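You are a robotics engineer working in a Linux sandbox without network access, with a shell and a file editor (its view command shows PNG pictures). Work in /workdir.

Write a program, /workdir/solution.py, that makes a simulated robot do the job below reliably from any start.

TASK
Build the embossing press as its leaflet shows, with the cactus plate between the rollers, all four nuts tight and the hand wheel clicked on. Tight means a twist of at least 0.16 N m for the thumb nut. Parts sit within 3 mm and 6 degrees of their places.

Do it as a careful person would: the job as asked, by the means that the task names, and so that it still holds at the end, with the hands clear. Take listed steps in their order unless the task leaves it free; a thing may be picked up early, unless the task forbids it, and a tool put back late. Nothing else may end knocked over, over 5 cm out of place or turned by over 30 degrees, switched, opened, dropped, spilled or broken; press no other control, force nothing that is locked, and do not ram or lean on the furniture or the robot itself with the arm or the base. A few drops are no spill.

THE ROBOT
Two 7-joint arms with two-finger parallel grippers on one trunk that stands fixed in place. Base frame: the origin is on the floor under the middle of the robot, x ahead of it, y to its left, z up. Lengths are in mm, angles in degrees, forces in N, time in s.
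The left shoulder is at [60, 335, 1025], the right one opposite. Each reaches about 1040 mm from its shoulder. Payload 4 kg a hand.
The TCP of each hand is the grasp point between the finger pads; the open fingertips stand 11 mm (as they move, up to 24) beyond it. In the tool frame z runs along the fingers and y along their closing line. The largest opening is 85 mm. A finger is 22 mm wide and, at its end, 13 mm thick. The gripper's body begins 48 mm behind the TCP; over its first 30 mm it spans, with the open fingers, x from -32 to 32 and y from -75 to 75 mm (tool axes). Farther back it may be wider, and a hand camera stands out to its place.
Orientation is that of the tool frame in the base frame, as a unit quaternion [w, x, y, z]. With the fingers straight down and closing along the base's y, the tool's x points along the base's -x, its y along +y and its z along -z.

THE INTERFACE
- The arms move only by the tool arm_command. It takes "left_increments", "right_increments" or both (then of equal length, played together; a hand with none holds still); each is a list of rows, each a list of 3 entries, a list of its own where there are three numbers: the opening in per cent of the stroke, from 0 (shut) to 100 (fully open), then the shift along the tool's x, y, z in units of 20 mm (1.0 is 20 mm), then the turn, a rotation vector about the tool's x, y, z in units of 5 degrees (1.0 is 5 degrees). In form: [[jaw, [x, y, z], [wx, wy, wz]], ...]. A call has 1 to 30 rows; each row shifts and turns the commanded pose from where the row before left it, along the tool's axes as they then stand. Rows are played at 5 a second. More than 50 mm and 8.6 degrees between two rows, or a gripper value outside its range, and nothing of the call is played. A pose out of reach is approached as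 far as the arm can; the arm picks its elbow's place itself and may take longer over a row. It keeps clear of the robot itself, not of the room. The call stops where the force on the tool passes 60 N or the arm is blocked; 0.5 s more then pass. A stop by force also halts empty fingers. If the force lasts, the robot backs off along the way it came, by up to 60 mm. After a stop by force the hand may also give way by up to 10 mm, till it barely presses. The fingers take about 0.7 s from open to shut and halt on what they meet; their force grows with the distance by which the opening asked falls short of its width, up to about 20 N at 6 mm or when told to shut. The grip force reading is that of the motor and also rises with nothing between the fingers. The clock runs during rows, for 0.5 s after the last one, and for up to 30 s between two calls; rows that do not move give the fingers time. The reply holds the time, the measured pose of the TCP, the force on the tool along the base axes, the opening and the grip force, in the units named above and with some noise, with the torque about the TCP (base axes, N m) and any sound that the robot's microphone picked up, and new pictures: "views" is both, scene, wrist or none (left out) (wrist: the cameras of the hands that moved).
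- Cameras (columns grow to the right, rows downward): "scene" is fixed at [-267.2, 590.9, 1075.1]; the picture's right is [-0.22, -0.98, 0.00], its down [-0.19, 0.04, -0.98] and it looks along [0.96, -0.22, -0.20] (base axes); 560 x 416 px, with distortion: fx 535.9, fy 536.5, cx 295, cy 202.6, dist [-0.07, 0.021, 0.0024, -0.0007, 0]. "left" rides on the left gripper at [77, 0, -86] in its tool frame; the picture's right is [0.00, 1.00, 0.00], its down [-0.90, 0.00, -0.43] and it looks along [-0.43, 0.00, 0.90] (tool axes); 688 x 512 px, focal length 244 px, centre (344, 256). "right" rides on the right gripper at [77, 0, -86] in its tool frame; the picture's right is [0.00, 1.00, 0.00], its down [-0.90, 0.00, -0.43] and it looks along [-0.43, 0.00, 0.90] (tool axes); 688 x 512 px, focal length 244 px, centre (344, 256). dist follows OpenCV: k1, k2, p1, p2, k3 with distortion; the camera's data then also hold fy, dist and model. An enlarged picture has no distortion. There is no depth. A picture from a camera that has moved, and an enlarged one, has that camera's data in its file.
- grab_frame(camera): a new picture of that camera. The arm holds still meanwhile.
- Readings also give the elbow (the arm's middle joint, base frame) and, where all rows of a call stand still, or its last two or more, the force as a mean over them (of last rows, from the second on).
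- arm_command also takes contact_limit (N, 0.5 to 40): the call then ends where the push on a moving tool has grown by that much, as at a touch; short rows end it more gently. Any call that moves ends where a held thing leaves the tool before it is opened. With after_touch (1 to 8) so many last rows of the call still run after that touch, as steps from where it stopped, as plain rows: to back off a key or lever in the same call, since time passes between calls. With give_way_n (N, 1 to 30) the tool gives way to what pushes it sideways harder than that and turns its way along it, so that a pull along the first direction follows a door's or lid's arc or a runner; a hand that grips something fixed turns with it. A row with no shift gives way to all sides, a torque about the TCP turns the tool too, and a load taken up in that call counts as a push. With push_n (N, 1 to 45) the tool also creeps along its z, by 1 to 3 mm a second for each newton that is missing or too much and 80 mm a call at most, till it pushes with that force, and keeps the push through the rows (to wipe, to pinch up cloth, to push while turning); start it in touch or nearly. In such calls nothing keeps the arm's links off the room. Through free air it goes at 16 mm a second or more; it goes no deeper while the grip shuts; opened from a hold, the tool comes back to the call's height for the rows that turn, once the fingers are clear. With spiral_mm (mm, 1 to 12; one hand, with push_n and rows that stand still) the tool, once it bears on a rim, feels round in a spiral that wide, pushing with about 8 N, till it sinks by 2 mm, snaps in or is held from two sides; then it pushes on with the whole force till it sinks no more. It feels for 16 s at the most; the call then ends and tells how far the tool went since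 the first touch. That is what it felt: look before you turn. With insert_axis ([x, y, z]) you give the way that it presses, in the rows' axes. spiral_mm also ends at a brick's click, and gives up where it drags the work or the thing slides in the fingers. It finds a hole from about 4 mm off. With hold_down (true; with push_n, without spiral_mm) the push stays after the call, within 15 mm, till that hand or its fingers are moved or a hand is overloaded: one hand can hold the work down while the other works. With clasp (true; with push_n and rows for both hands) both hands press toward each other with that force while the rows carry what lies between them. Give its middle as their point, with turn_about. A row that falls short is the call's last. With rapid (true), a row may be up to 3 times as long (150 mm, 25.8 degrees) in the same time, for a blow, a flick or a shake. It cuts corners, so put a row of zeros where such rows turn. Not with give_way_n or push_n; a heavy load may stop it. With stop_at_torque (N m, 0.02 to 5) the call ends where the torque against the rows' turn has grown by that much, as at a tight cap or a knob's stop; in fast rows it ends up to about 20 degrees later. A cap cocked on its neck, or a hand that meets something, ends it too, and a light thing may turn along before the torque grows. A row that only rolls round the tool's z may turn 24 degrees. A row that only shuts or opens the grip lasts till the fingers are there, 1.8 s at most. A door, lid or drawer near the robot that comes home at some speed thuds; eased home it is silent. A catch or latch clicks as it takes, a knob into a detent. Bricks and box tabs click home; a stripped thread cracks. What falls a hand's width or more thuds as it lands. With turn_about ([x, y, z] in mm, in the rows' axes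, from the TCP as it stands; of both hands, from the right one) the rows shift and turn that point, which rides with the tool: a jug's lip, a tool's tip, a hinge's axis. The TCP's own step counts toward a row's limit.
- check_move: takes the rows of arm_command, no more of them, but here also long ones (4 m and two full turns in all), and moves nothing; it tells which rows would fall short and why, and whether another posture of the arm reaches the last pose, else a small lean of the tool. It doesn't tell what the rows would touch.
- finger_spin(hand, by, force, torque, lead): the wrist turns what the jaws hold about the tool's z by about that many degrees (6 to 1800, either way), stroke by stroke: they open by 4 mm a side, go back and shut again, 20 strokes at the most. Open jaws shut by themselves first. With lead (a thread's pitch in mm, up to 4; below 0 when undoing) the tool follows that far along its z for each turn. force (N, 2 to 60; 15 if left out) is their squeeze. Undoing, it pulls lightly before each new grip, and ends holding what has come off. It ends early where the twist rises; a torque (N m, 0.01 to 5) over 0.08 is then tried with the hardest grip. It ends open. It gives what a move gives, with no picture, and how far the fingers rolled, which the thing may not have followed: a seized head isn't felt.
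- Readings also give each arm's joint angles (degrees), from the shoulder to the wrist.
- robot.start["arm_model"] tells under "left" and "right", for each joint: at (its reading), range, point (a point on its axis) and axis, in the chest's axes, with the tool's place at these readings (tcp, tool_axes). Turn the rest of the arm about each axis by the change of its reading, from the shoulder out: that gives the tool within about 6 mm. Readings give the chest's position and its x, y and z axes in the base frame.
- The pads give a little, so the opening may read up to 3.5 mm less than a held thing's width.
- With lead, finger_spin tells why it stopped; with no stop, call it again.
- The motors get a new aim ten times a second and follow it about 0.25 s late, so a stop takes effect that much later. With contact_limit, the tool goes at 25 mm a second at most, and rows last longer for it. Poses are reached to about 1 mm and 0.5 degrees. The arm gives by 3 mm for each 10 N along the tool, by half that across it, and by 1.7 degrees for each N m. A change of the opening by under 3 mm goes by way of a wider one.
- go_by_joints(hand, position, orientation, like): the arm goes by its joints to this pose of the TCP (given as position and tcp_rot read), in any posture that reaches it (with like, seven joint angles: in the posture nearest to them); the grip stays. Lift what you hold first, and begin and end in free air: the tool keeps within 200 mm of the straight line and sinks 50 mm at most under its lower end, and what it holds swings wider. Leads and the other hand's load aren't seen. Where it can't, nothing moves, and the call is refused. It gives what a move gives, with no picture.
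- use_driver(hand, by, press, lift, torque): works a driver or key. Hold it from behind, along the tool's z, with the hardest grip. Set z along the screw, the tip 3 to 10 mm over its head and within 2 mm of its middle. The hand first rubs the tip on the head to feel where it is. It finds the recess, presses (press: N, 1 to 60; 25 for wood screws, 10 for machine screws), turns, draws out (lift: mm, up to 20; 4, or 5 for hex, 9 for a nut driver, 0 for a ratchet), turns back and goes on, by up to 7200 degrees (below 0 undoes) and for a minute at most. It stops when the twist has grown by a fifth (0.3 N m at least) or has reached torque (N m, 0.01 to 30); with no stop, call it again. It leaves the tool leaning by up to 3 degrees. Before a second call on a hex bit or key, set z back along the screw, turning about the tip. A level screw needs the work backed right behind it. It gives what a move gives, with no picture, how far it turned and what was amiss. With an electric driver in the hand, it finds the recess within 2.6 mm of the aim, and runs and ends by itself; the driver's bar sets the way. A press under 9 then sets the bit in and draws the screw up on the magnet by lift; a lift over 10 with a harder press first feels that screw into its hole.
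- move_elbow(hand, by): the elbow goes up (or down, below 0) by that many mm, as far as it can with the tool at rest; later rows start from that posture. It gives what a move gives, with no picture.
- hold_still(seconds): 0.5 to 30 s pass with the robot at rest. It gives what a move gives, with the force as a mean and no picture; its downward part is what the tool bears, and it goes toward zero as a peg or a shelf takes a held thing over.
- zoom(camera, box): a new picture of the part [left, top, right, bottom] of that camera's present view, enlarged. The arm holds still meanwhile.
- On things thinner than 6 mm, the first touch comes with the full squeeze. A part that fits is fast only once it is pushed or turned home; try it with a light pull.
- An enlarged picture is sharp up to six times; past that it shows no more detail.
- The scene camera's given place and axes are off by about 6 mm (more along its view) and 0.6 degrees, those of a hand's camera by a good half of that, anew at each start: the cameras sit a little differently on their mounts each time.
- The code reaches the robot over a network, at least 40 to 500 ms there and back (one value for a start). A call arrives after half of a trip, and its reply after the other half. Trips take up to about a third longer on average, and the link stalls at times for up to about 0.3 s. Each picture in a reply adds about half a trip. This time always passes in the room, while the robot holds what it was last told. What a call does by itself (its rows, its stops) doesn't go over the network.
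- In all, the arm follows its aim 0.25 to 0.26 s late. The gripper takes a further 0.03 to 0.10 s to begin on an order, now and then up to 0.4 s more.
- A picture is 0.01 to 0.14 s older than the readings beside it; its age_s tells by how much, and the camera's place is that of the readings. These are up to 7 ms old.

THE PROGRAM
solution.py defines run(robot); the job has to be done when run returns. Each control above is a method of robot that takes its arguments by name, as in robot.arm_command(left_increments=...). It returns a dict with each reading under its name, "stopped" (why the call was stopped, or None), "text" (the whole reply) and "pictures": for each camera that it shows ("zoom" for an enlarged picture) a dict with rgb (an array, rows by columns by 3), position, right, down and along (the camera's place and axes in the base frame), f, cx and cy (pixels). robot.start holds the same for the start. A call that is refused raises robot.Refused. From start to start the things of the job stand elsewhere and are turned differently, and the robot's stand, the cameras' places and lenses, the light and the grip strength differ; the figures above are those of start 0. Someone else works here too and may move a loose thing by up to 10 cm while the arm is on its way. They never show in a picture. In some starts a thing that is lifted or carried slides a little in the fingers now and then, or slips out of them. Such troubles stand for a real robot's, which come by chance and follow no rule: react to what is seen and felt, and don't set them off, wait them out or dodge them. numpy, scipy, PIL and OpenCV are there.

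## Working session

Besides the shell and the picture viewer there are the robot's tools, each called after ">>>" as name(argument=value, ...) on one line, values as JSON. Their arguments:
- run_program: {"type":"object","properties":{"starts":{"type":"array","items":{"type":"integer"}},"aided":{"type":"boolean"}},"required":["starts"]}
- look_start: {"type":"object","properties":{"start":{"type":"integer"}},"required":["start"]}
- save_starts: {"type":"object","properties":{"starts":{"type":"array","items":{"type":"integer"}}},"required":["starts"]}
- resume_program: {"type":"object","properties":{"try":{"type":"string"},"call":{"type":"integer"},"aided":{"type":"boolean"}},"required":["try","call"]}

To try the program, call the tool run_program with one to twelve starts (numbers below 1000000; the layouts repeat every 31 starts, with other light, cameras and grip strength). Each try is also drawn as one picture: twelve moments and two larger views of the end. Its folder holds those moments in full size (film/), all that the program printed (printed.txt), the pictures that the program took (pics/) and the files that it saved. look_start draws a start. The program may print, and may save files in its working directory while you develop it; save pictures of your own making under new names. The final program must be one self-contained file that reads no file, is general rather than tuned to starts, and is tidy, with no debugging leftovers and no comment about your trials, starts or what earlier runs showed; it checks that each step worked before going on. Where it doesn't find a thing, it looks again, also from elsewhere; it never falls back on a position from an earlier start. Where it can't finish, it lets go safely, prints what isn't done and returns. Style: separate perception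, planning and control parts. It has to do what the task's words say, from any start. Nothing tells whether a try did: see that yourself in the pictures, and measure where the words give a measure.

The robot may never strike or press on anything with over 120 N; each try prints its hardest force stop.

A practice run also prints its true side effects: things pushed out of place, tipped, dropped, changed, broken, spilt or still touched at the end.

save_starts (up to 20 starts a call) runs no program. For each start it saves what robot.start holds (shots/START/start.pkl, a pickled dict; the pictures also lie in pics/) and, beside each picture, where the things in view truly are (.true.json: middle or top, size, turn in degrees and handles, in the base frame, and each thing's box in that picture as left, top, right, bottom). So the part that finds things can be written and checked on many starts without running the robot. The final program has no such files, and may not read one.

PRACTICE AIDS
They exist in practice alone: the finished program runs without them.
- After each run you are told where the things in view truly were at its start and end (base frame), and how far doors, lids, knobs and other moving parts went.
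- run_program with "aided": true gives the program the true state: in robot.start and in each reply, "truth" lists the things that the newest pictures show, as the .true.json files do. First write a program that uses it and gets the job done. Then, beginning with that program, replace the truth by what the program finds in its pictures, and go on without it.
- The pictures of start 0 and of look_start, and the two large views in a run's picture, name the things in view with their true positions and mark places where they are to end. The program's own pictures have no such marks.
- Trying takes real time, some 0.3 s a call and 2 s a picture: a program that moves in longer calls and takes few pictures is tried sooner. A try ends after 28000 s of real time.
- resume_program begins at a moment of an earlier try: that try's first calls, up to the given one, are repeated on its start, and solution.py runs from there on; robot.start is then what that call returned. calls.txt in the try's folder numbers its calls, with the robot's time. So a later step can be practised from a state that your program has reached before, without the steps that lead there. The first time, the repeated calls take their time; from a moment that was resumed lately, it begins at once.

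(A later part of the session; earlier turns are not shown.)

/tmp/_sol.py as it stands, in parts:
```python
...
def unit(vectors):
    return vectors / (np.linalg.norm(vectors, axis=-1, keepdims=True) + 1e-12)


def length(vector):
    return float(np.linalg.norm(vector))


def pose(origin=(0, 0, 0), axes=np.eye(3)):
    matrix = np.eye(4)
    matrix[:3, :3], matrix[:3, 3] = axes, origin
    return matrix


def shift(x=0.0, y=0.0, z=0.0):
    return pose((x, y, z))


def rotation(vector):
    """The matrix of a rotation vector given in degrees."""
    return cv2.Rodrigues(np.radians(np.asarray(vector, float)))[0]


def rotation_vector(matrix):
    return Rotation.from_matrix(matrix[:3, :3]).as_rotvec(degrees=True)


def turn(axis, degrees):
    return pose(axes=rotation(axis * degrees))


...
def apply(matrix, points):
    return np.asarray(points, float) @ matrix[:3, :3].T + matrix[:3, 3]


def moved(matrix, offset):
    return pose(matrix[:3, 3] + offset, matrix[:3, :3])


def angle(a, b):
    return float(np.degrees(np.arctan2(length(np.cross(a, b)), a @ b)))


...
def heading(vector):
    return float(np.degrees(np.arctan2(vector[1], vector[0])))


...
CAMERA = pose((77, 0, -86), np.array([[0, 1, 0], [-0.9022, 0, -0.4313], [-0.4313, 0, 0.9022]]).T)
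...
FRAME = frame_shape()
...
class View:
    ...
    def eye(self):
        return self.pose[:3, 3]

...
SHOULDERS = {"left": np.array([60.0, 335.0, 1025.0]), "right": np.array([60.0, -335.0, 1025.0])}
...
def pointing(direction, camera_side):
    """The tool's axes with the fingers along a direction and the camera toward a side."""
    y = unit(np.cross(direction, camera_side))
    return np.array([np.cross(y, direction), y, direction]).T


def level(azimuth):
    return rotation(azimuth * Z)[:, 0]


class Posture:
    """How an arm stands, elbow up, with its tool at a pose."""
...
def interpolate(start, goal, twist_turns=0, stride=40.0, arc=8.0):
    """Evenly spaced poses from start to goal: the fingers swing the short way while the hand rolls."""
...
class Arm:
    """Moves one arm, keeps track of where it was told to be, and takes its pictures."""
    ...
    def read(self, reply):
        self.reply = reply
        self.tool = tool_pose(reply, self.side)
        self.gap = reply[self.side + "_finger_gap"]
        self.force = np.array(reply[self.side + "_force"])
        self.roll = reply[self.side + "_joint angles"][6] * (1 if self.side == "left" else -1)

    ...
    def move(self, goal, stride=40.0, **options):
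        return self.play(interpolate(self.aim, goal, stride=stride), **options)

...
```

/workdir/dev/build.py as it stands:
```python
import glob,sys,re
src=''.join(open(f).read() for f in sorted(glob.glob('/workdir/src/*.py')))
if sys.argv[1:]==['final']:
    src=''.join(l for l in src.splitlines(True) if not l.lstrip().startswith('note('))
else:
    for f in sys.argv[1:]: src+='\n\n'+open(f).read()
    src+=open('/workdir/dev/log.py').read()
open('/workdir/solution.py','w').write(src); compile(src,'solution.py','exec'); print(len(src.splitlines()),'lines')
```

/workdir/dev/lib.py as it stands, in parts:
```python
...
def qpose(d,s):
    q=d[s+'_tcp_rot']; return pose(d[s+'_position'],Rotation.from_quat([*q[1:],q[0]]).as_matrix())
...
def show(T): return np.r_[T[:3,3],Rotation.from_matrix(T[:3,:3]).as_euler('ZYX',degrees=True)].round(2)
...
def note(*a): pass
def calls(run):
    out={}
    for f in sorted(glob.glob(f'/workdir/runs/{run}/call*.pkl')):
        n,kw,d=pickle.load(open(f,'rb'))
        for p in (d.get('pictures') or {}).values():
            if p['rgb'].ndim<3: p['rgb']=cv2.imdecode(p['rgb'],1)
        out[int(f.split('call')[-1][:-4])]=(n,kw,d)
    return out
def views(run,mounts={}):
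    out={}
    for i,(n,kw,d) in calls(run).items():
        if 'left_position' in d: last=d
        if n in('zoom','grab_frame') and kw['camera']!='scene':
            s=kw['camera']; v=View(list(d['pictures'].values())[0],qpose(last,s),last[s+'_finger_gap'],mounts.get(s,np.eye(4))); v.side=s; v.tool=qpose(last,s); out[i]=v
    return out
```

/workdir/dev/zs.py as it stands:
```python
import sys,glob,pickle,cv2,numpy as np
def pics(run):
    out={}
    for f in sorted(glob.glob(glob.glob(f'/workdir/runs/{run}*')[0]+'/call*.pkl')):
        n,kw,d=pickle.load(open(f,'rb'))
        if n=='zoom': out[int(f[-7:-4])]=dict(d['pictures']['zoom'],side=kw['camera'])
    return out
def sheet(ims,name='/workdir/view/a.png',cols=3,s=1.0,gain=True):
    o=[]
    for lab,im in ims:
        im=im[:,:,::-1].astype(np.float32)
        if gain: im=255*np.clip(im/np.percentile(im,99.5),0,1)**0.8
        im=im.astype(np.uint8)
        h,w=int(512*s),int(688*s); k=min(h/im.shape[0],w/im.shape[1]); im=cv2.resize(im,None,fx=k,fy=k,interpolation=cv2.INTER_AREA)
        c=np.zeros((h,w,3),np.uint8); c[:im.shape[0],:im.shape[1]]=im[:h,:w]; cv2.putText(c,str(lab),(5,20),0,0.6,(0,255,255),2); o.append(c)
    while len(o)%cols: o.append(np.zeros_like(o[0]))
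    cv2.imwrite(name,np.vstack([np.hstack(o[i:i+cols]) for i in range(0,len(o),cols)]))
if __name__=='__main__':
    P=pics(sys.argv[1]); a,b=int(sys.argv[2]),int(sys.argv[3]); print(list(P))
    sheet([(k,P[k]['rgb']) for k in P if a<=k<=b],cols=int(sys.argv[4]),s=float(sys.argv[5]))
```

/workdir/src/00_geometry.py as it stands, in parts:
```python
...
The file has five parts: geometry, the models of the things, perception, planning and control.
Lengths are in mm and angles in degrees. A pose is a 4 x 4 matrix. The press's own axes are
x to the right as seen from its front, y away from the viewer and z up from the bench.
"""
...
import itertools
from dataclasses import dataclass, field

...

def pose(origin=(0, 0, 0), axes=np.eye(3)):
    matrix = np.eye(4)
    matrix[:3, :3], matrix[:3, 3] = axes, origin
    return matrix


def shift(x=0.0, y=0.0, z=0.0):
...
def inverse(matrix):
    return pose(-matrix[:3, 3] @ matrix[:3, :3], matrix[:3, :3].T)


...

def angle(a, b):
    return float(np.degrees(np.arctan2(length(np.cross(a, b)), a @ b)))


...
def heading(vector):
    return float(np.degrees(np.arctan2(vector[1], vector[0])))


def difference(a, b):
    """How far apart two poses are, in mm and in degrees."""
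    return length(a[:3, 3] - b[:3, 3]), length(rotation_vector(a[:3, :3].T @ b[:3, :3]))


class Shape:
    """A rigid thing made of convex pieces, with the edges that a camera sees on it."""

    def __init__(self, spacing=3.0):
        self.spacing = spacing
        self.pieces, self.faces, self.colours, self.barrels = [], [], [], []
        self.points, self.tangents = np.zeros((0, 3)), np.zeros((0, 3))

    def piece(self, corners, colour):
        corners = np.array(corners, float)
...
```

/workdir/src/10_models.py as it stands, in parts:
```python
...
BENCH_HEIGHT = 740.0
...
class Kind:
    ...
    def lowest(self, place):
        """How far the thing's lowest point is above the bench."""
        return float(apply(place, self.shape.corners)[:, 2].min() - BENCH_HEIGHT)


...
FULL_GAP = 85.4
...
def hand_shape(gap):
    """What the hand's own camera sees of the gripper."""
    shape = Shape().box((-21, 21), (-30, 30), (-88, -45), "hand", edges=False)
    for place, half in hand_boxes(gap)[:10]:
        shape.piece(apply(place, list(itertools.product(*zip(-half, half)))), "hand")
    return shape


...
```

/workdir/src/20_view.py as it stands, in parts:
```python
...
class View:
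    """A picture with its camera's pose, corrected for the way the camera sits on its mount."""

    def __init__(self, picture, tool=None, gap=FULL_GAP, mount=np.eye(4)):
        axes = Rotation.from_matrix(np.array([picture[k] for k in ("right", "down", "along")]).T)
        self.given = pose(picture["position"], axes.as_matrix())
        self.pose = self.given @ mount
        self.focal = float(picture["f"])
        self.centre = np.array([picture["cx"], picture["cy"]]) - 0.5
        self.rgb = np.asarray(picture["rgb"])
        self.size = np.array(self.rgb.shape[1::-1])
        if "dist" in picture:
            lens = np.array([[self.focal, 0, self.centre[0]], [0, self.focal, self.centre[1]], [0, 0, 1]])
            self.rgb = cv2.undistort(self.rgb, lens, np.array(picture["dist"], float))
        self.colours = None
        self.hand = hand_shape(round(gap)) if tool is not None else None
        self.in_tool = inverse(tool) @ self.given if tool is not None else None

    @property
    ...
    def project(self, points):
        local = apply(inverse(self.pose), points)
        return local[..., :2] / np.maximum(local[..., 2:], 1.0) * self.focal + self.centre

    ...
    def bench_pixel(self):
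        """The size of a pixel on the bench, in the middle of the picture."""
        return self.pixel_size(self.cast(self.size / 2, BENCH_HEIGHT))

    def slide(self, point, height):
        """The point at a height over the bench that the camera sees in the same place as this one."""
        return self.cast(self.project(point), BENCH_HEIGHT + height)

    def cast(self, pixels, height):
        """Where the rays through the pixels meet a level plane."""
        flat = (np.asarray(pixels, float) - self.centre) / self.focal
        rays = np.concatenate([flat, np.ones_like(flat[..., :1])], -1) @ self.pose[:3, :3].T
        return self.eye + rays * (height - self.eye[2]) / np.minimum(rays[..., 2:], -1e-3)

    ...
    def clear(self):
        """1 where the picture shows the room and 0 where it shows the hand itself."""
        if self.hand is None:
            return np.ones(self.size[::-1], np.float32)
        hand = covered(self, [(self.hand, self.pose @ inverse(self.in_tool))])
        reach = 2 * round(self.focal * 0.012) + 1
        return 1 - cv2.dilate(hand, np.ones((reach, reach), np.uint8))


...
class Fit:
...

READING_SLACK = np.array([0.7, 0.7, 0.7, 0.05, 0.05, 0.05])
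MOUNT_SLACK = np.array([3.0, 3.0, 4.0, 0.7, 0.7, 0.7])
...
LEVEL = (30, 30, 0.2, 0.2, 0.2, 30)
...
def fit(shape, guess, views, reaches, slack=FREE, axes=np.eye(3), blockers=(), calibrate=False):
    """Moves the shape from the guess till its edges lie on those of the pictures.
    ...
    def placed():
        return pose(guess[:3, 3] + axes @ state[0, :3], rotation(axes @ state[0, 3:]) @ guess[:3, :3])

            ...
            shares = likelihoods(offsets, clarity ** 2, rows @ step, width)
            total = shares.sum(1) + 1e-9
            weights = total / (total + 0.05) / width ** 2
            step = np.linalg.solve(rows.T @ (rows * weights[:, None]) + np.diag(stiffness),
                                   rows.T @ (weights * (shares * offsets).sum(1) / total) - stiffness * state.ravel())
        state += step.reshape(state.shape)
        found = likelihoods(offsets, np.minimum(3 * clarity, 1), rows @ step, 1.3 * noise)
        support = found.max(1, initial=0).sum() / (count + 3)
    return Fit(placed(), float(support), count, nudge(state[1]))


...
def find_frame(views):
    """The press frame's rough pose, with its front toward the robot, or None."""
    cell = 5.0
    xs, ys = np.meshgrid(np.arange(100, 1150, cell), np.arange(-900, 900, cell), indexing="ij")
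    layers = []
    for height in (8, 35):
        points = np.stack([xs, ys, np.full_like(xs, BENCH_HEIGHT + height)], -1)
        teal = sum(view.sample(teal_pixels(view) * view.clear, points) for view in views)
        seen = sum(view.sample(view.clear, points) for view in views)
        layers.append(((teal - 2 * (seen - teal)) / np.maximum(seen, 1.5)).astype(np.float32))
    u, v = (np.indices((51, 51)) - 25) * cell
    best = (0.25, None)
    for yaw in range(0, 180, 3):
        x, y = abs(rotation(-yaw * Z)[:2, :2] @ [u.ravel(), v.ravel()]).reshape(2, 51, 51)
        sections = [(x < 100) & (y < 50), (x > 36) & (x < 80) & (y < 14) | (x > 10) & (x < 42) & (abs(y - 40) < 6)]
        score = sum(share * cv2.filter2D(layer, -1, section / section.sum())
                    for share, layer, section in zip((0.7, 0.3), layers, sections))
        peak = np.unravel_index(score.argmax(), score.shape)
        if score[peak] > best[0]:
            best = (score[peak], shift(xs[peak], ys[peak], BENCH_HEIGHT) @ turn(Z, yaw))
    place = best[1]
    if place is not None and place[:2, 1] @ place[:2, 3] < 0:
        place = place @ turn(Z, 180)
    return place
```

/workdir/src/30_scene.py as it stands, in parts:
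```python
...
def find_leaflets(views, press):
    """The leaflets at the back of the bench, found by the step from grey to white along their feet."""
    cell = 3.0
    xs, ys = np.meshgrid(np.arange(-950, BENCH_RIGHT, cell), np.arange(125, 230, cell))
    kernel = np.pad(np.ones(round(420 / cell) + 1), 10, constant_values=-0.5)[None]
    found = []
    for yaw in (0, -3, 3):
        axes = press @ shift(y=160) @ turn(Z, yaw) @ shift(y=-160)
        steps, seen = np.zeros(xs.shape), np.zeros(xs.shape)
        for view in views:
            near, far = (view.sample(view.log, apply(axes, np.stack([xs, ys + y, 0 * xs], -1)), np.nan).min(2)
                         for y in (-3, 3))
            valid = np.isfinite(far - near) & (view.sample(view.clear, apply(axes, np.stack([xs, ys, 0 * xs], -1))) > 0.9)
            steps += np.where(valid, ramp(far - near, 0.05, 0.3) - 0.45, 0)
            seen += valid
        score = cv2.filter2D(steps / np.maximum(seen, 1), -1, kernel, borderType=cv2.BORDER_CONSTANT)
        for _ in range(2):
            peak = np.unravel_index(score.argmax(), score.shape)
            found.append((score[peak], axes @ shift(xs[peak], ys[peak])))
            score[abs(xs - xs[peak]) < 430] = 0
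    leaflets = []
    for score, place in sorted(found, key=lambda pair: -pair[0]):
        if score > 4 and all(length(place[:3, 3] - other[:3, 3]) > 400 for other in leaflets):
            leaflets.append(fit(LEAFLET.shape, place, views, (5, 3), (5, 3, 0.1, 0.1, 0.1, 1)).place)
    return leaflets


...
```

```bash
cd /workdir; cat > /tmp/t1.py <<'E'
import sys; sys.path.insert(0,'/workdir/dev')
from lib import *
FR=pickle.load(open('/workdir/dev/frames.pkl','rb'))
for s in range(31):
    d=pickle.load(open(f'/workdir/shots/{s}/start.pkl','rb'))
    print(s,*[np.round(d[k]).astype(int).tolist() for k in ('left_joint angles','left_position','right_joint angles','right_position')])
D=pickle.load(open('/workdir/dev/cal12.pkl','rb'))
for s in D:
    side=D[s][0]; C=calls(f'012_start{s}'); o=[]
    for i,(n,kw,d) in C.items():
        if side+'_elbow' in d and i>1:
            P=Posture(side,qpose(d,side)); o.append(f"{length(P.elbow-d[side+'_elbow']):.0f}/{d[side+'_joint angles'][1]:.0f}/{d[side+'_joint angles'][2]:.0f}")
    print(s,side,*o)
d=pickle.load(open(f'/workdir/shots/0/start.pkl','rb'))
for k,v in d['arm_model']['left'].items(): print(k,v)
E
python3 /tmp/t1.py
```

```text
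0 [-3, 8, 29, 84, -4, 90, -148] [390, 500, 1129] [50, 26, 0, 73, 0, 81, 130] [372, 50, 1047]
1 [15, 41, -27, 53, 18, 89, 143] [575, 69, 1031] [-105, -34, -61, 108, -30, 90, -132] [327, -323, 1056]
2 [26, 40, -18, 47, 12, 95, 141] [543, 18, 1067] [30, 24, 56, 83, -20, 83, -154] [499, -380, 1058]
3 [116, -34, 77, 90, 34, 97, 144] [418, 346, 1110] [41, 15, -1, 75, 0, 90, 138] [373, -47, 1124]
4 [-57, -5, -28, 99, -2, 85, -151] [312, 445, 1108] [48, 26, -2, 81, 1, 73, 130] [374, 42, 999]
5 [38, 47, -2, 31, 2, 101, 141] [541, -58, 1064] [28, 15, 64, 86, -13, 87, -144] [426, -462, 1103]
6 [14, 10, 45, 86, -7, 87, -148] [404, 479, 1113] [52, 27, 1, 68, 0, 85, 128] [370, 71, 1063]
7 [19, 22, -21, 70, 8, 89, 142] [451, 87, 1102] [27, 19, 59, 92, -16, 78, -146] [449, -439, 1048]
8 [46, 25, -4, 83, 2, 72, 130] [375, -30, 999] [-57, 5, 17, 95, -2, 80, -106] [170, -662, 1080]
9 [-15, 4, 16, 92, -1, 84, -148] [355, 501, 1104] [48, 21, 1, 71, 0, 88, 133] [375, 14, 1095]
10 [27, 13, 63, 87, -12, 87, -144] [412, 472, 1104] [49, 24, 1, 80, 0, 76, 132] [376, 27, 1026]
11 [1, 8, 32, 85, -4, 89, -150] [395, 487, 1124] [50, 26, 0, 73, 0, 81, 130] [373, 51, 1046]
12 [-16, 26, 29, 80, -12, 77, -135] [457, 600, 1024] [54, 29, 3, 77, -1, 74, 129] [370, 66, 999]
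13 [33, 42, -5, 34, 4, 103, 144] [543, -7, 1100] [-14, 27, 32, 71, -14, 85, -136] [478, -598, 1060]
14 [5, 11, 31, 80, -6, 90, -154] [430, 459, 1129] [47, 21, 0, 77, 0, 82, 134] [376, 5, 1063]
15 [0, 30, 47, 72, -22, 87, -136] [506, 549, 1058] [47, 21, 1, 74, 0, 85, 134] [376, 9, 1079]
16 [-15, 6, 22, 100, -2, 74, -143] [346, 526, 1047] [48, 21, 2, 72, -1, 88, 134] [376, 8, 1097]
17 [-7, 27, 34, 84, -15, 74, -138] [478, 555, 998] [-107, -37, -62, 108, -32, 91, -130] [335, -316, 1052]
18 [1, 6, 34, 87, -4, 88, -147] [377, 501, 1121] [52, 26, 2, 75, -1, 79, 130] [374, 52, 1033]
19 [-58, -6, -27, 102, -3, 83, -148] [298, 453, 1093] [50, 23, 2, 68, -1, 89, 132] [374, 31, 1097]
20 [23, 36, -17, 46, 10, 99, 145] [541, 59, 1108] [-47, 16, -79, 90, 16, 87, 147] [389, -244, 1106]
21 [-8, 20, 35, 79, -11, 84, -138] [437, 563, 1078] [50, 25, 0, 73, 0, 82, 130] [373, 45, 1055]
22 [-5, 14, 35, 82, -8, 86, -141] [414, 538, 1098] [47, 22, 0, 75, 0, 84, 133] [375, 16, 1071]
23 [-20, 1, 8, 101, 0, 78, -151] [337, 478, 1072] [47, 26, -3, 82, 1, 72, 130] [375, 32, 999]
24 [23, 13, 56, 85, -11, 88, -147] [421, 464, 1112] [52, 27, 1, 62, 0, 91, 128] [369, 71, 1094]
25 [-17, 24, 28, 78, -11, 80, -135] [449, 604, 1043] [54, 23, 9, 66, -3, 91, 134] [375, 32, 1106]
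26 [31, 41, -7, 38, 4, 101, 144] [543, 9, 1098] [28, 23, 53, 87, -19, 79, -154] [493, -388, 1038]
27 [-28, 14, 15, 83, -4, 84, -137] [379, 590, 1089] [47, 22, 0, 80, 0, 78, 133] [375, 9, 1042]
28 [19, 22, -20, 71, 7, 88, 142] [452, 85, 1097] [118, -25, 90, 87, 25, 93, 153] [429, -332, 1119]
29 [19, 35, -21, 51, 12, 95, 144] [539, 69, 1092] [-42, 20, -60, 92, 17, 79, 160] [444, -314, 1054]
30 [22, 41, -15, 50, 10, 91, 146] [573, 51, 1038] [29, 23, 55, 87, -19, 80, -153] [492, -389, 1044]
0 left 9/31/-2 97/29/-41 216/40/-74 45/14/-29 98/28/-46 86/47/-41 39/36/-15 2/-10/-0 6/21/4
1 right 108/-30/-141 117/-34/-141 175/-44/-122 279/-64/-98 193/-39/-119 138/-57/-107 65/-24/-154 50/-23/-159 220/-53/-96 229/-61/-87 193/-63/-86 176/-66/-90
3 left 190/-56/115 303/-62/85 438/-79/66 335/-58/85 309/-64/71 168/-63/90 198/-61/99 375/-51/52 306/-59/75
4 left 128/30/-49 236/42/-81 434/70/-109 289/43/-99 283/58/-100 157/59/-80 129/49/-58 284/38/-124 239/47/-87
8 right 5/8/-3 9/8/-5 30/13/24 105/21/56 14/6/18 51/22/30 245/43/93 283/50/102 154/55/80 189/53/84 138/56/75
11 left 5/37/4 46/30/-18 134/31/-51 10/15/6 35/29/-16 28/43/-12 12/40/7 7/-3/16 40/29/22
17 right 107/-30/-141 111/-33/-142 174/-43/-122 283/-64/-98 190/-39/-119 156/-52/-113 131/-56/-111 194/-43/-106 131/-46/-125 107/-47/-131 96/-53/-135
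18 left 10/36/5 40/30/-17 132/31/-50 11/14/11 32/28/-14 24/43/-10 18/39/8 6/-3/18 45/29/23
23 left 50/39/-17 109/36/-42 215/42/-71 47/18/-26 101/35/-44 71/47/-34 42/42/-17 6/-3/-10 21/29/-7
28 right 105/-32/138 104/-45/138 283/-64/95 359/-71/77 199/-67/79 231/-64/80 218/-64/84 199/-61/91 198/-61/91
29 right 73/29/-29 20/39/-6 84/37/31 87/32/-33 46/46/-24 20/24/-6 7/38/-1 2/43/2 6/47/-0
30 right 27/26/-10 34/26/-13 26/38/11 104/38/38 70/30/-27 35/45/-18 4/23/0 7/38/5 10/42/6 5/47/4Traceback (most recent call last):
  File "/tmp/t1.py", line 15, in <module>
    for k,v in d['arm_model']['left'].items(): print(k,v)
               ~^^^^^^^^^^^^^
KeyError: 'arm_model'
```

```bash
cd /workdir; cat > /tmp/t1.py <<'E'
import sys; sys.path.insert(0,'/workdir/dev')
from lib import *
d=calls('012_start0')[0][2]
def fk(side,q):
    m=d['arm_model'][side]; T=np.eye(4); pts=[]
    for a,p,ax,x in zip(m['at'],m['point'],m['axis'],q):
        pts.append(apply(T,p)); T=T@pose(p)@turn(unit(np.array(ax)),x-a)@pose(-np.array(p))
    return shift(z=1025)@T@pose(m['tcp'],np.array(m['tool_axes']).T),np.array(pts)+[0,0,1025]
for side in SHOULDERS:
  for q in ([20,30,0,70,30,60,40],[-30,50,0,30,-50,40,-100],[0,30,0,70,0,80,0]):
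    T,p=fk(side,q); P=Posture(side,T); sh=SHOULDERS[side]
    fore=unit(P.wrist-P.elbow); az=heading(P.wrist-sh); n=level(az+90); up=P.elbow-sh
    j2=np.degrees(np.arctan2(up@level(az),up[2])); j4=angle(up,fore)
    j5=np.degrees(np.arctan2(T[:3,2]@n,T[:3,2]@np.cross(n,fore)))
    print(side,q,np.round([az,j2,0,j4,j5,P.bend,P.roll],1),p[3].round(),P.elbow.round())
# does least-norm motion predict the elbow?
def jac(side,q):
    m=d['arm_model'][side]; T=np.eye(4); rows=[]
    for a,p,ax,x in zip(m['at'],m['point'],m['axis'],q):
        rows.append((apply(T,p),T[:3,:3]@unit(np.array(ax)))); T=T@pose(p)@turn(unit(np.array(ax)),x-a)@pose(-np.array(p))
    T=T@pose(m['tcp'],np.array(m['tool_axes']).T)
    return np.array([np.r_[np.cross(ax,T[:3,3]-p),ax] for p,ax in rows]).T,T
for s,side in ((0,'left'),(4,'left'),(8,'right'),(30,'right')):
    C=calls(f'012_start{s}'); d=C[0][2]; prev=d; o=[]
    for i,(n,kw,r) in C.items():
        if side+'_increments' in kw:
            q=np.array(prev[side+'_joint angles'],float); T=jac(side,q)[1]
            for _,sh,ro in kw[side+'_increments']:
                G=T@pose(np.array(sh)*20,rotation(np.array(ro)*5))
                for Gs in interpolate(T,G,stride=10,arc=2):
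                    J,Tq=jac(side,q); q+=np.degrees(np.linalg.pinv(J)@np.r_[Gs[:3,3]-Tq[:3,3],np.radians(rotation_vector(Gs[:3,:3]@Tq[:3,:3].T))])
                T=G
            o.append(f"{length(fk(side,q)[1][3]-r[side+'_elbow']):.0f}")
        if side+'_elbow' in r: prev=r
    print(s,o)
E
python3 /tmp/t1.py
```

```text
left [20, 30, 0, 70, 30, 60, 40] [-20.7  30.2   0.   69.7  30.2  60.4  39.4] [ 260.  263. 1389.] [ 258.  260. 1389.]
left [-30, 50, 0, 30, -50, 40, -100] [ 29.5  49.3   0.   31.4 -50.2  39.2 -99.7] [ 336.  496. 1295.] [ 338.  492. 1300.]
left [0, 30, 0, 70, 0, 80, 0] [-0.7 30.   0.  70.   0.  80.  -0.7] [ 270.  335. 1389.] [ 270.  332. 1390.]
right [20, 30, 0, 70, 30, 60, 40] [ 20.7  30.2   0.   69.7 -30.2  60.4 -39.4] [ 260. -263. 1389.] [ 258. -260. 1389.]
right [-30, 50, 0, 30, -50, 40, -100] [-29.5  49.3   0.   31.4  50.2  39.2  99.6] [ 336. -496. 1295.] [ 338. -492. 1300.]
right [0, 30, 0, 70, 0, 80, 0] [ 0.7 30.   0.  70.   0.  80.   0.7] [ 270. -335. 1389.] [ 270. -332. 1390.]
0 ['3', '49', '4', '26', '20', '5', '2', '5', '3']
4 ['3', '53', '4', '1', '1', '15', '3', '10', '1']
8 ['6', '1', '29', '65', '6', '5', '12', '34', '5', '7', '2']
30 ['2', '4', '9', '5', '1', '3', '4', '5', '3', '2']
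```

```bash
cd /workdir; cat > /tmp/exp3.py <<'E'
def joints(side,T):
    P=Posture(side,T); sh=SHOULDERS[side]; m=1 if side=='left' else -1
    fore=unit(P.wrist-P.elbow); az=heading(P.wrist-sh); n=level(az+90); up=P.elbow-sh
    return [-m*az,float(np.degrees(np.arctan2(up@level(az),up[2]))),0.,angle(up,fore),m*float(np.degrees(np.arctan2(T[:3,2]@n,T[:3,2]@np.cross(n,fore)))),P.bend,m*P.roll]
def run(robot):
    A=Arm(robot,'right')
    def rep(d):
        A.read(d); note('   ',d['right_joint angles'],d['right_elbow'],Posture('right',A.tool).elbow,A.tool[:3,3]-A.aim[:3,3],d['stopped'])
    def gj(T):
        x,y,z,w=Rotation.from_matrix(T[:3,:3]).as_quat()
        try:
            d=robot.go_by_joints(hand='right',position=T[:3,3].tolist(),orientation=[w,x,y,z],like=joints('right',T)); A.aim=T; note(np.round(joints('right',T),1)); rep(d)
        except robot.Refused as e: note('refused',e)
    T0=pose((480,-300,1080),pointing(-Z,X))
    gj(T0)
    T1=pose((560,-250,980),pointing(unit(np.array([.1,.4,-1])),Y)); gj(T1)
    for k in range(3): rep(robot.hold_still(seconds=.5))
    gj(moved(T1,(0,0,20))); gj(moved(T1,(1,0,20)))
    gj(T0)
    A.move(T1); rep(A.reply)
    rep(robot.move_elbow(hand='right',by=100))
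    rep(robot.move_elbow(hand='right',by=100))
    A.move(T0); rep(A.reply)
    rep(robot.move_elbow(hand='right',by=100))
    gj(pose((640,-150,950),pointing(-Z,-Y)))
    gj(pose((600,-50,1000),pointing(-Z,Y)))
    gj(pose((900,-200,950),pointing(unit(np.array([.7,0,-1])),X)))
    gj(T0)
E
python3 dev/build.py /tmp/exp3.py
```

```text
1225 lines
```

>>> run_program(starts=[28])

```text
start 28: the program ran to its end; ended at 59 s after 17 calls; force stops 0; side effects: none; picture: runs/013_start28/film.png
truly, at the start (base frame, mm): brass bearing block middle [668.0, -315.0, 756.0], turned 40.0 degrees; brass bearing block middle [546.0, -400.0, 756.0], turned 80.0 degrees; brass bearing block middle [544.0, -202.0, 756.0], turned -138.0 degrees; brass bearing block middle [551.0, -93.0, 756.0], turned 50.0 degrees; steel roller middle [609.0, 43.0, 761.0], turned -86.0 degrees; black roller middle [614.0, 109.0, 761.0], turned -86.0 degrees; cactus embossing plate middle [742.0, -121.0, 759.0], turned -87.0 degrees; feed table middle [644.0, -36.0, 751.0], turned 161.0 degrees; yellow cap bar middle [810.0, -410.0, 745.0], turned 66.0 degrees; feed table middle [660.0, -415.0, 743.0], turned 78.0 degrees; yellow cap bar middle [697.0, 173.0, 745.0], turned 6.0 degrees; thumb nut middle [873.0, 142.0, 747.0], turned -4.0 degrees; thumb nut middle [739.0, 114.0, 747.0], turned -11.0 degrees; thumb nut middle [821.0, 183.0, 747.0], turned 11.0 degrees; thumb nut middle [822.0, 116.0, 747.0], turned 161.0 degrees; red hand wheel middle [743.0, -400.0, 771.0], turned -96.0 degrees
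truly, at the end (base frame, mm): brass bearing block middle [668.0, -315.0, 756.0], turned 40.0 degrees; brass bearing block middle [546.0, -400.0, 756.0], turned 80.0 degrees; brass bearing block middle [544.0, -202.0, 756.0], turned -138.0 degrees; brass bearing block middle [551.0, -93.0, 756.0], turned 50.0 degrees; steel roller middle [609.0, 43.0, 761.0], turned -86.0 degrees; black roller middle [614.0, 109.0, 761.0], turned -86.0 degrees; cactus embossing plate middle [742.0, -121.0, 759.0], turned -87.0 degrees; feed table middle [644.0, -36.0, 751.0], turned 161.0 degrees; yellow cap bar middle [810.0, -410.0, 745.0], turned 66.0 degrees; feed table middle [660.0, -415.0, 743.0], turned 78.0 degrees; yellow cap bar middle [697.0, 173.0, 745.0], turned 6.0 degrees; thumb nut middle [873.0, 142.0, 747.0], turned -4.0 degrees; thumb nut middle [739.0, 114.0, 747.0], turned -11.0 degrees; thumb nut middle [821.0, 183.0, 747.0], turned 11.0 degrees; thumb nut middle [822.0, 116.0, 747.0], turned 161.0 degrees; red hand wheel middle [743.0, -400.0, 771.0], turned -96.0 degrees
```

```bash
cd /workdir; cat $(ls -d runs/*_start28 | tail -1)/log.txt | cut -c1-420
```

```text
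#1 go_by_joints {'hand': 'right', 'position': [480.0, -300.0, 1080.0], 'orientation': [np.float64(0.0), np.float64(1.0), np.float64(0.0), np.float64(-0.0)], 'like': [4.763641690726178, 15.126733273931952, 0.0, 82.53419146517035, -0.0, 82.33907526089773, -4.763641690726179]} t=8.7 r8.9 [479.7, -299.4, 1079.4] F[0.5, -0.6, -0.2] T[0.01, 0.03, -0.01] gap 85.0 j7 -4.0 j6 82.2 
[ 4.8 15.1  0.  82.5 -0.  82.3 -4.8]
    [4.5, 15.0, 0.6, 82.7, 0.0, 82.2, -4.0] [169.2, -326.6, 1430.5] [ 169.35 -325.56 1431.44] [-0.3  0.6 -0.6] None
#2 go_by_joints {'hand': 'right', 'position': [560.0, -250.0, 980.0], 'orientation': [np.float64(-0.09836562489904772), np.float64(0.6869686744549113), np.float64(0.7002315358784624), np.float64(0.1675530970085951)], 'like': [-3.5753017074597038, 26.600534235166794, 0.0, 88.88970111512207, -24.976419252273548, 62.591095129123765, 105.94030304813121]} t=15.0 r4.8 [560.2, -250.0, 979.9] F[0.1, -0.3, -0.1] T[-0.02, 0.0,
[ -3.6  26.6   0.   88.9 -25.   62.6 105.9]
    [-4.9, 26.6, -1.0, 88.7, -24.2, 62.9, 106.2] [245.5, -349.0, 1401.6] [ 248.76 -346.46 1401.14] [ 0.2  0.  -0.1] None
#3 hold_still {'seconds': 0.5} t=16.1 r1.3  
    [-4.9, 26.6, -1.0, 88.7, -24.2, 62.9, 106.1] [245.5, -349.0, 1401.6] [ 248.7  -346.52 1401.17] [ 0.2 -0.1 -0.1] None
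#4 hold_still {'seconds': 0.5} t=17.2 r0.7  
    [-4.9, 26.6, -1.0, 88.7, -24.2, 62.9, 106.1] [245.5, -349.0, 1401.6] [ 248.7  -346.52 1401.17] [ 0.2 -0.1 -0.1] None
#5 hold_still {'seconds': 0.5} t=18.3 r0.9  
    [-4.9, 26.6, -1.0, 88.7, -24.2, 62.9, 106.1] [245.5, -349.0, 1401.6] [ 248.7  -346.52 1401.17] [ 0.2 -0.1 -0.1] None
#6 go_by_joints {'hand': 'right', 'position': [560.0, -250.0, 1000.0], 'orientation': [np.float64(-0.09836562489904772), np.float64(0.6869686744549113), np.float64(0.7002315358784624), np.float64(0.1675530970085951)], 'like': [-3.5753017074597038, 25.499060554608818, 0.0, 86.71380909820212, -24.312075000871253, 65.57013113438877, 104.42101921656642]} t=19.3 r0.9 [559.8, -250.5, 1001.6] F[-1.2, 0.7, -0.1] T[-0.03, -0.
[ -3.6  25.5   0.   86.7 -24.3  65.6 104.4]
    [-4.8, 25.6, -0.9, 86.5, -23.6, 65.8, 104.7] [239.3, -350.1, 1404.8] [ 240.58 -346.19 1405.14] [-0.2 -0.5  1.6] None
#7 go_by_joints {'hand': 'right', 'position': [561.0, -250.0, 1000.0], 'orientation': [np.float64(-0.09836562489904772), np.float64(0.6869686744549113), np.float64(0.7002315358784624), np.float64(0.1675530970085951)], 'like': [-3.5677526866865756, 25.625065699401592, 0.0, 86.50918540514314, -24.297359212045556, 65.63890436512888, 104.37849258047642]} t=20.1 r0.6 [561.4, -249.4, 1000.9] F[-0.1, -0.8, 0.3] T[-0.01, -0.
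[ -3.6  25.6   0.   86.5 -24.3  65.6 104.4]
    [-4.8, 25.7, -0.9, 86.2, -23.6, 65.9, 104.6] [241.5, -349.7, 1403.9] [ 242.12 -345.83 1404.42] [0.4 0.6 0.9] None
#8 go_by_joints {'hand': 'right', 'position': [480.0, -300.0, 1080.0], 'orientation': [np.float64(0.0), np.float64(1.0), np.float64(0.0), np.float64(-0.0)], 'like': [4.763641690726178, 15.126733273931952, 0.0, 82.53419146517035, -0.0, 82.33907526089773, -4.763641690726179]} t=26.3 r4.9 [479.9, -301.0, 1080.5] F[0.3, -0.5, -0.2] T[0.01, 0.02, -0.02] gap 85.0 j7 -3.6 j6 82.7 
[ 4.8 15.1  0.  82.5 -0.  82.3 -4.8]
    [4.5, 15.2, 0.9, 82.4, -0.4, 82.7, -3.6] [169.4, -329.5, 1433.0] [ 170.42 -326.25 1431.17] [-0.1 -1.   0.5] None
#9 arm_command {'right_increments': 12} t=29.3 r2.8 [560.0, -249.0, 978.2] F[-0.6, -1.5, 0.0] T[-0.01, 0.0, 0.0] gap 85.0 j7 97.1 j6 59.7 
    [-18.5, 28.6, -21.7, 88.4, -13.3, 59.7, 97.1] [248.9, -399.3, 1393.0] [ 247.64 -346.54 1401.7 ] [ 0.   1.  -1.8] None
#10 move_elbow {'hand': 'right', 'by': 100} t=30.8 r1.1 [559.7, -248.7, 978.7] F[-0.2, 1.1, -0.1] T[0.02, -0.02, 0.01] gap 85.0 j7 105.0 j6 62.0 right hand out of reach, approached as far as the arm can: row 1
    [-6.9, 26.8, -3.9, 88.9, -23.1, 62.0, 105.0] [246.7, -358.2, 1401.7] [ 247.85 -346.42 1401.6 ] [-0.3  1.3 -1.3] None
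#11 move_elbow {'hand': 'right', 'by': 100} t=31.7 r0.7 [559.8, -248.8, 978.6] F[-0.5, -0.4, 0.8] T[-0.02, 0.0, 0.0] gap 85.0 j7 105.0 j6 62.0 right hand out of reach, approached as far as the arm can: row 1
    [-6.9, 26.8, -3.9, 88.9, -23.1, 62.0, 105.0] [246.7, -358.2, 1401.7] [ 247.97 -346.46 1401.53] [-0.2  1.2 -1.4] None
#12 arm_command {'right_increments': 12} t=34.7 r3.0 [479.1, -300.8, 1079.0] F[-0.9, 0.4, -0.8] T[-0.01, 0.01, -0.03] gap 85.0 j7 0.8 j6 82.2 
    [16.4, 14.8, 17.2, 83.4, -4.6, 82.2, 0.8] [166.0, -301.0, 1432.2] [ 168.04 -326.49 1431.81] [-0.9 -0.8 -1. ] None
#13 move_elbow {'hand': 'right', 'by': 100} t=35.6 r0.7 [479.2, -300.7, 1079.2] F[0.3, 1.0, -0.5] T[0.0, -0.02, 0.01] gap 85.0 j7 0.9 j6 82.3 right hand out of reach, approached as far as the arm can: row 1
    [16.4, 14.9, 17.1, 83.3, -4.5, 82.3, 0.9] [166.0, -302.1, 1432.9] [ 167.56 -326.33 1431.94] [-0.8 -0.7 -0.8] None
#14 go_by_joints {'hand': 'right', 'position': [640.0, -150.0, 950.0], 'orientation': [np.float64(0.0), np.float64(0.7071067811869011), np.float64(-0.707106781186194), np.float64(0.0)], 'like': [17.690889620033303, 45.50056785085109, 0.0, 55.60888841284194, -0.0, 78.89054373630701, -107.6908896200333]} t=41.8 r4.6 [640.6, -149.7, 949.7] F[-0.2, -0.4, 0.3] T[0.03, -0.01, 0.01] gap 85.0 j7 -106.2 j6 79.0 
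[  17.7   45.5    0.    55.6   -0.    78.9 -107.7]
    [18.0, 45.4, 2.1, 55.7, -1.6, 79.0, -106.2] [347.6, -243.9, 1321.4] [ 347.34 -243.43 1318.75] [ 0.6  0.3 -0.3] None
#15 go_by_joints {'hand': 'right', 'position': [600.0, -50.0, 1000.0], 'orientation': [np.float64(0.0), np.float64(0.7071067811869011), np.float64(0.707106781186194), np.float64(0.0)], 'like': [27.82409638425326, 44.775256203356626, 0.0, 47.84211831739132, -0.0, 87.38262547925207, 62.17590361574674]} t=51.1 r6.6 [600.0, -49.5, 1001.1] F[0.3, -0.2, 0.0] T[0.0, 0.02, -0.01] gap 85.0 j7 61.7 j6 86.7 
[27.8 44.8  0.  47.8 -0.  87.4 62.2]
    [26.1, 44.3, -3.1, 48.9, 2.2, 86.7, 61.7] [327.7, -203.9, 1324.7] [ 321.84 -196.67 1324.24] [0.  0.5 1.1] None
#16 go_by_joints {'hand': 'right', 'position': [900.0, -200.0, 950.0], 'orientation': [np.float64(0.0), np.float64(0.9537378886567945), np.float64(0.0), np.float64(0.30063938487909353)], 'like': [11.517448700500879, 59.71511502960829, 0.0, 36.448765625950166, 8.633043512703251, 49.712029728606346, -15.084296014061628]} t=55.9 r4.8 [899.8, -200.3, 951.1] F[-1.4, 0.0, 1.4] T[0.03, 0.01, 0.04] gap 85.0 j7 -13.4 j6 50.2 
[ 11.5  59.7   0.   36.4   8.6  49.7 -15.1]
    [11.4, 59.7, 1.4, 36.0, 6.5, 50.2, -13.4] [416.3, -261.7, 1234.9] [ 416.23 -262.47 1237.33] [-0.2 -0.3  1.1] None
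#17 go_by_joints {'hand': 'right', 'position': [480.0, -300.0, 1080.0], 'orientation': [np.float64(0.0), np.float64(1.0), np.float64(0.0), np.float64(-0.0)], 'like': [4.763641690726178, 15.126733273931952, 0.0, 82.53419146517035, -0.0, 82.33907526089773, -4.763641690726179]} t=58.7 r2.7 [478.7, -300.5, 1079.7] F[-0.2, -0.3, -0.4] T[-0.02, 0.01, 0.01] gap 85.0 j7 -4.3 j6 82.2 
[ 4.8 15.1  0.  82.5 -0.  82.3 -4.8]
    [2.0, 15.0, -2.4, 82.7, 0.6, 82.2, -4.3] [168.8, -331.2, 1430.4] [ 167.02 -326.31 1432.08] [-1.3 -0.5 -0.3] None
real 50.12973690032959 cpu 0.487502446
```

```bash
cd /workdir; export OMP_NUM_THREADS=1 OPENBLAS_NUM_THREADS=1; cat > /tmp/t1.py <<'E'
import sys; sys.path.insert(0,'/workdir/dev')
import lib
from lib import *
src=open('/workdir/src/20_view.py').read().replace("return Fit(placed()","global ST; ST=state\n    return Fit(placed()")
exec(src,lib.__dict__)
D=pickle.load(open('/workdir/dev/cal12.pkl','rb'))
for s in (0,4,8,11,18,23,29,30):
    side,m,F,rec=D[s]; C=calls(f'012_start{s}'); aim=qpose(C[0][2],side); A={}
    for i,(n,kw,r) in C.items():
        for _,sh,ro in kw.get(side+'_increments',[]): aim=aim@pose(np.array(sh)*20,rotation(np.array(ro)*5))
        A[i]=aim
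    out=[]
    for mode in ('given','reading','aim'):
        V=lib.views(f'012_start{s}',{side:m}); ids=rec['cal'+side]+[rec[0]]; vs=[V[i] for i in ids]
        for i,v in zip(ids,vs):
            if mode=='aim': v.pose=A[i]@CAMERA@m
            if mode=='reading': v.pose=v.tool@CAMERA@m
        lib.READING_SLACK[:]=[1,1,1,.1,.1,.1]
        f=lib.fit(FRAME,F,vs,(6,4,2,1,1),(30,30,.1,.02,.02,3),calibrate=True); st=lib.ST[2:]
        out.append(f'{mode} {np.sqrt((st**2).mean(0)).round(2)} yaw {show(f.place)[3]:.2f}')
    print(s,*out)
E
python3 /tmp/t1.py
```

```text
0 given [0.32 0.67 1.02 0.1  0.08 0.07] yaw -44.42 reading [0.67 0.42 1.06 0.07 0.08 0.05] yaw -44.41 aim [0.67 0.35 0.85 0.04 0.09 0.1 ] yaw -44.68
4 given [0.24 0.28 0.59 0.06 0.08 0.08] yaw -45.40 reading [0.49 0.4  0.78 0.05 0.07 0.08] yaw -45.45 aim [0.57 0.39 0.77 0.06 0.07 0.1 ] yaw -45.57
8 given [0.73 0.5  0.5  0.05 0.17 0.04] yaw -135.24 reading [0.22 0.25 0.77 0.09 0.18 0.1 ] yaw -135.18 aim [0.53 0.58 0.52 0.08 0.12 0.15] yaw -135.39
11 given [0.42 0.36 0.32 0.05 0.09 0.08] yaw -45.20 reading [0.69 0.21 0.32 0.07 0.08 0.13] yaw -45.30 aim [0.3  0.42 0.52 0.05 0.11 0.14] yaw -45.18
18 given [0.72 0.82 0.38 0.11 0.13 0.07] yaw -45.04 reading [0.44 0.92 0.24 0.08 0.12 0.12] yaw -44.97 aim [0.62 0.44 0.34 0.09 0.12 0.13] yaw -44.96
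23 given [0.67 0.29 0.42 0.07 0.08 0.05] yaw -45.18 reading [0.52 0.32 1.03 0.08 0.07 0.12] yaw -45.14 aim [1.16 0.31 0.77 0.07 0.09 0.12] yaw -44.92
29 given [0.74 0.62 0.64 0.09 0.13 0.06] yaw -90.54 reading [0.4  0.69 1.28 0.1  0.1  0.13] yaw -90.42 aim [0.25 0.29 0.86 0.1  0.06 0.12] yaw -90.64
30 given [0.33 0.53 1.06 0.11 0.08 0.04] yaw -90.37 reading [0.64 0.88 0.68 0.11 0.09 0.1 ] yaw -90.38 aim [0.19 0.43 0.46 0.11 0.06 0.06] yaw -90.51
```

```bash
cd /workdir; cp -r src /tmp/src_v1; python3 - <<'E'
import re
def sub(f,pairs):
    s=open(f).read()
    for a,b in pairs:
        assert a in s,(f,a)
        s=s.replace(a,b)
    open(f,'w').write(s)
sub('src/00_geometry.py',[
('''Lengths are in mm and angles in degrees. A pose is a 4 x 4 matrix. The press's own axes are
x to the right as seen from its front, y away from the viewer and z up from the bench.''',
'''Lengths are in mm and angles in degrees. A pose is a 4 x 4 matrix. Once the press's frame has been
found, all is given in its axes: x to the right as seen from its front, y to its back and z up from
the bench top.'''),
('from dataclasses import dataclass, field','from dataclasses import dataclass'),
('''def pose(origin=(0, 0, 0), axes=np.eye(3)):
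    matrix = np.eye(4)
    matrix[:3, :3], matrix[:3, 3] = axes, origin
    return matrix
''','''def pose(origin=(0, 0, 0), axes=np.eye(3)):
    """A pose, or a stack of poses from stacked axes."""
    matrix = np.zeros(np.shape(axes)[:-2] + (4, 4))
    matrix[..., :3, :3], matrix[..., :3, 3], matrix[..., 3, 3] = axes, origin, 1
    return matrix
'''),
('''def angle(a, b):
    return float(np.degrees(np.arctan2(length(np.cross(a, b)), a @ b)))
''','''def dot(a, b):
    return (a * b).sum(-1)


def arctan(y, x):
    return np.degrees(np.arctan2(y, x))


def angle(a, b):
    return arctan(np.linalg.norm(np.cross(a, b), axis=-1), dot(a, b))
'''),
('''    return float(np.degrees(np.arctan2(vector[1], vector[0])))
''','''    return arctan(vector[..., 1], vector[..., 0])
'''),
('''class Shape:
''','''def between(a, b, share):
    """The pose at a share of the straight way from a to b."""
    step = inverse(a) @ b
    return a @ pose(share * step[:3, 3], rotation(share * rotation_vector(step)))


def interpolate(start, goal, stride, arc=6.0):
    """Evenly spaced poses after start up to goal, no farther apart than the stride and the arc."""
    distance, degrees = difference(start, goal)
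    count = int(np.ceil(max(1, distance / stride, degrees / arc)))
    return [between(start, goal, (k + 1) / count) for k in range(count)]


class Shape:
'''),
])
sub('src/20_view.py',[
('''    """A picture with its camera's pose, corrected for the way the camera sits on its mount."""

    def __init__(self, picture, tool=None, gap=FULL_GAP, mount=np.eye(4)):
        axes = Rotation.from_matrix(np.array([picture[k] for k in ("right", "down", "along")]).T)
        self.given = pose(picture["position"], axes.as_matrix())
        self.pose = self.given @ mount
''','''    """A picture and its camera's pose. A hand's camera has a mount, its pose in the tool's axes."""

    def __init__(self, picture, camera, mount=None, gap=FULL_GAP):
        self.pose, self.mount, self.gap = camera, mount, gap
'''),
('''        self.hand = hand_shape(round(gap)) if tool is not None else None
        self.in_tool = inverse(tool) @ self.given if tool is not None else None
''',''),
('self.cast(self.size / 2, BENCH_HEIGHT)','self.cast(self.size / 2, 0)'),
('self.cast(self.project(point), BENCH_HEIGHT + height)','self.cast(self.project(point), height)'),
('if self.hand is None:','if self.mount is None:'),
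('[(self.hand, self.pose @ inverse(self.in_tool))]','[(hand_shape(round(self.gap)), self.pose @ inverse(self.mount))]'),
('np.full_like(xs, BENCH_HEIGHT + height)','np.full_like(xs, height)'),
('shift(xs[peak], ys[peak], BENCH_HEIGHT)','shift(xs[peak], ys[peak])'),
('READING_SLACK = np.array([0.7, 0.7, 0.7, 0.05, 0.05, 0.05])','READING_SLACK = np.array([0.6, 0.6, 0.6, 0.08, 0.08, 0.08])'),
('''    place = best[1]
    if place is not None and place[:2, 1] @ place[:2, 3] < 0:
        place = place @ turn(Z, 180)
    return place
''','''    place = best[1]
    if place is None:
        return None
    if place[:2, 1] @ place[:2, 3] < 0:
        place = place @ turn(Z, 180)
    fits = [fit(FRAME, place @ turn(Z, yaw), [view], (10, 5, 3, 2), LEVEL) for yaw in (-3, 0, 3) for view in views]
    return max(fits, key=lambda found: found.support * min(found.count, 300)).place
'''),
('''"""The press frame's rough pose, with its front toward the robot, or None."""''','''"""The press frame's rough pose, or None. The views' axes are the robot's, raised to the bench top."""'''),
])
sub('src/10_models.py',[
('''[:, 2].min() - BENCH_HEIGHT)''','''[:, 2].min())'''),
])
E
cat > /tmp/t1.py <<'E'
import sys; sys.path.insert(0,'/workdir/dev')
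from zs import *
P=pics('007_start2'); print(list(P))
sheet([(k,P[k]['rgb']) for k in P][:24],cols=6,s=.45)
E
python3 /tmp/t1.py
```

```text
[6, 8, 10, 12, 14, 18, 20, 22, 24, 27, 29, 40, 42, 44, 46, 48, 50, 52, 54, 56, 59, 65, 67, 69, 72, 74, 78, 80, 82, 85, 87, 89, 90]
```

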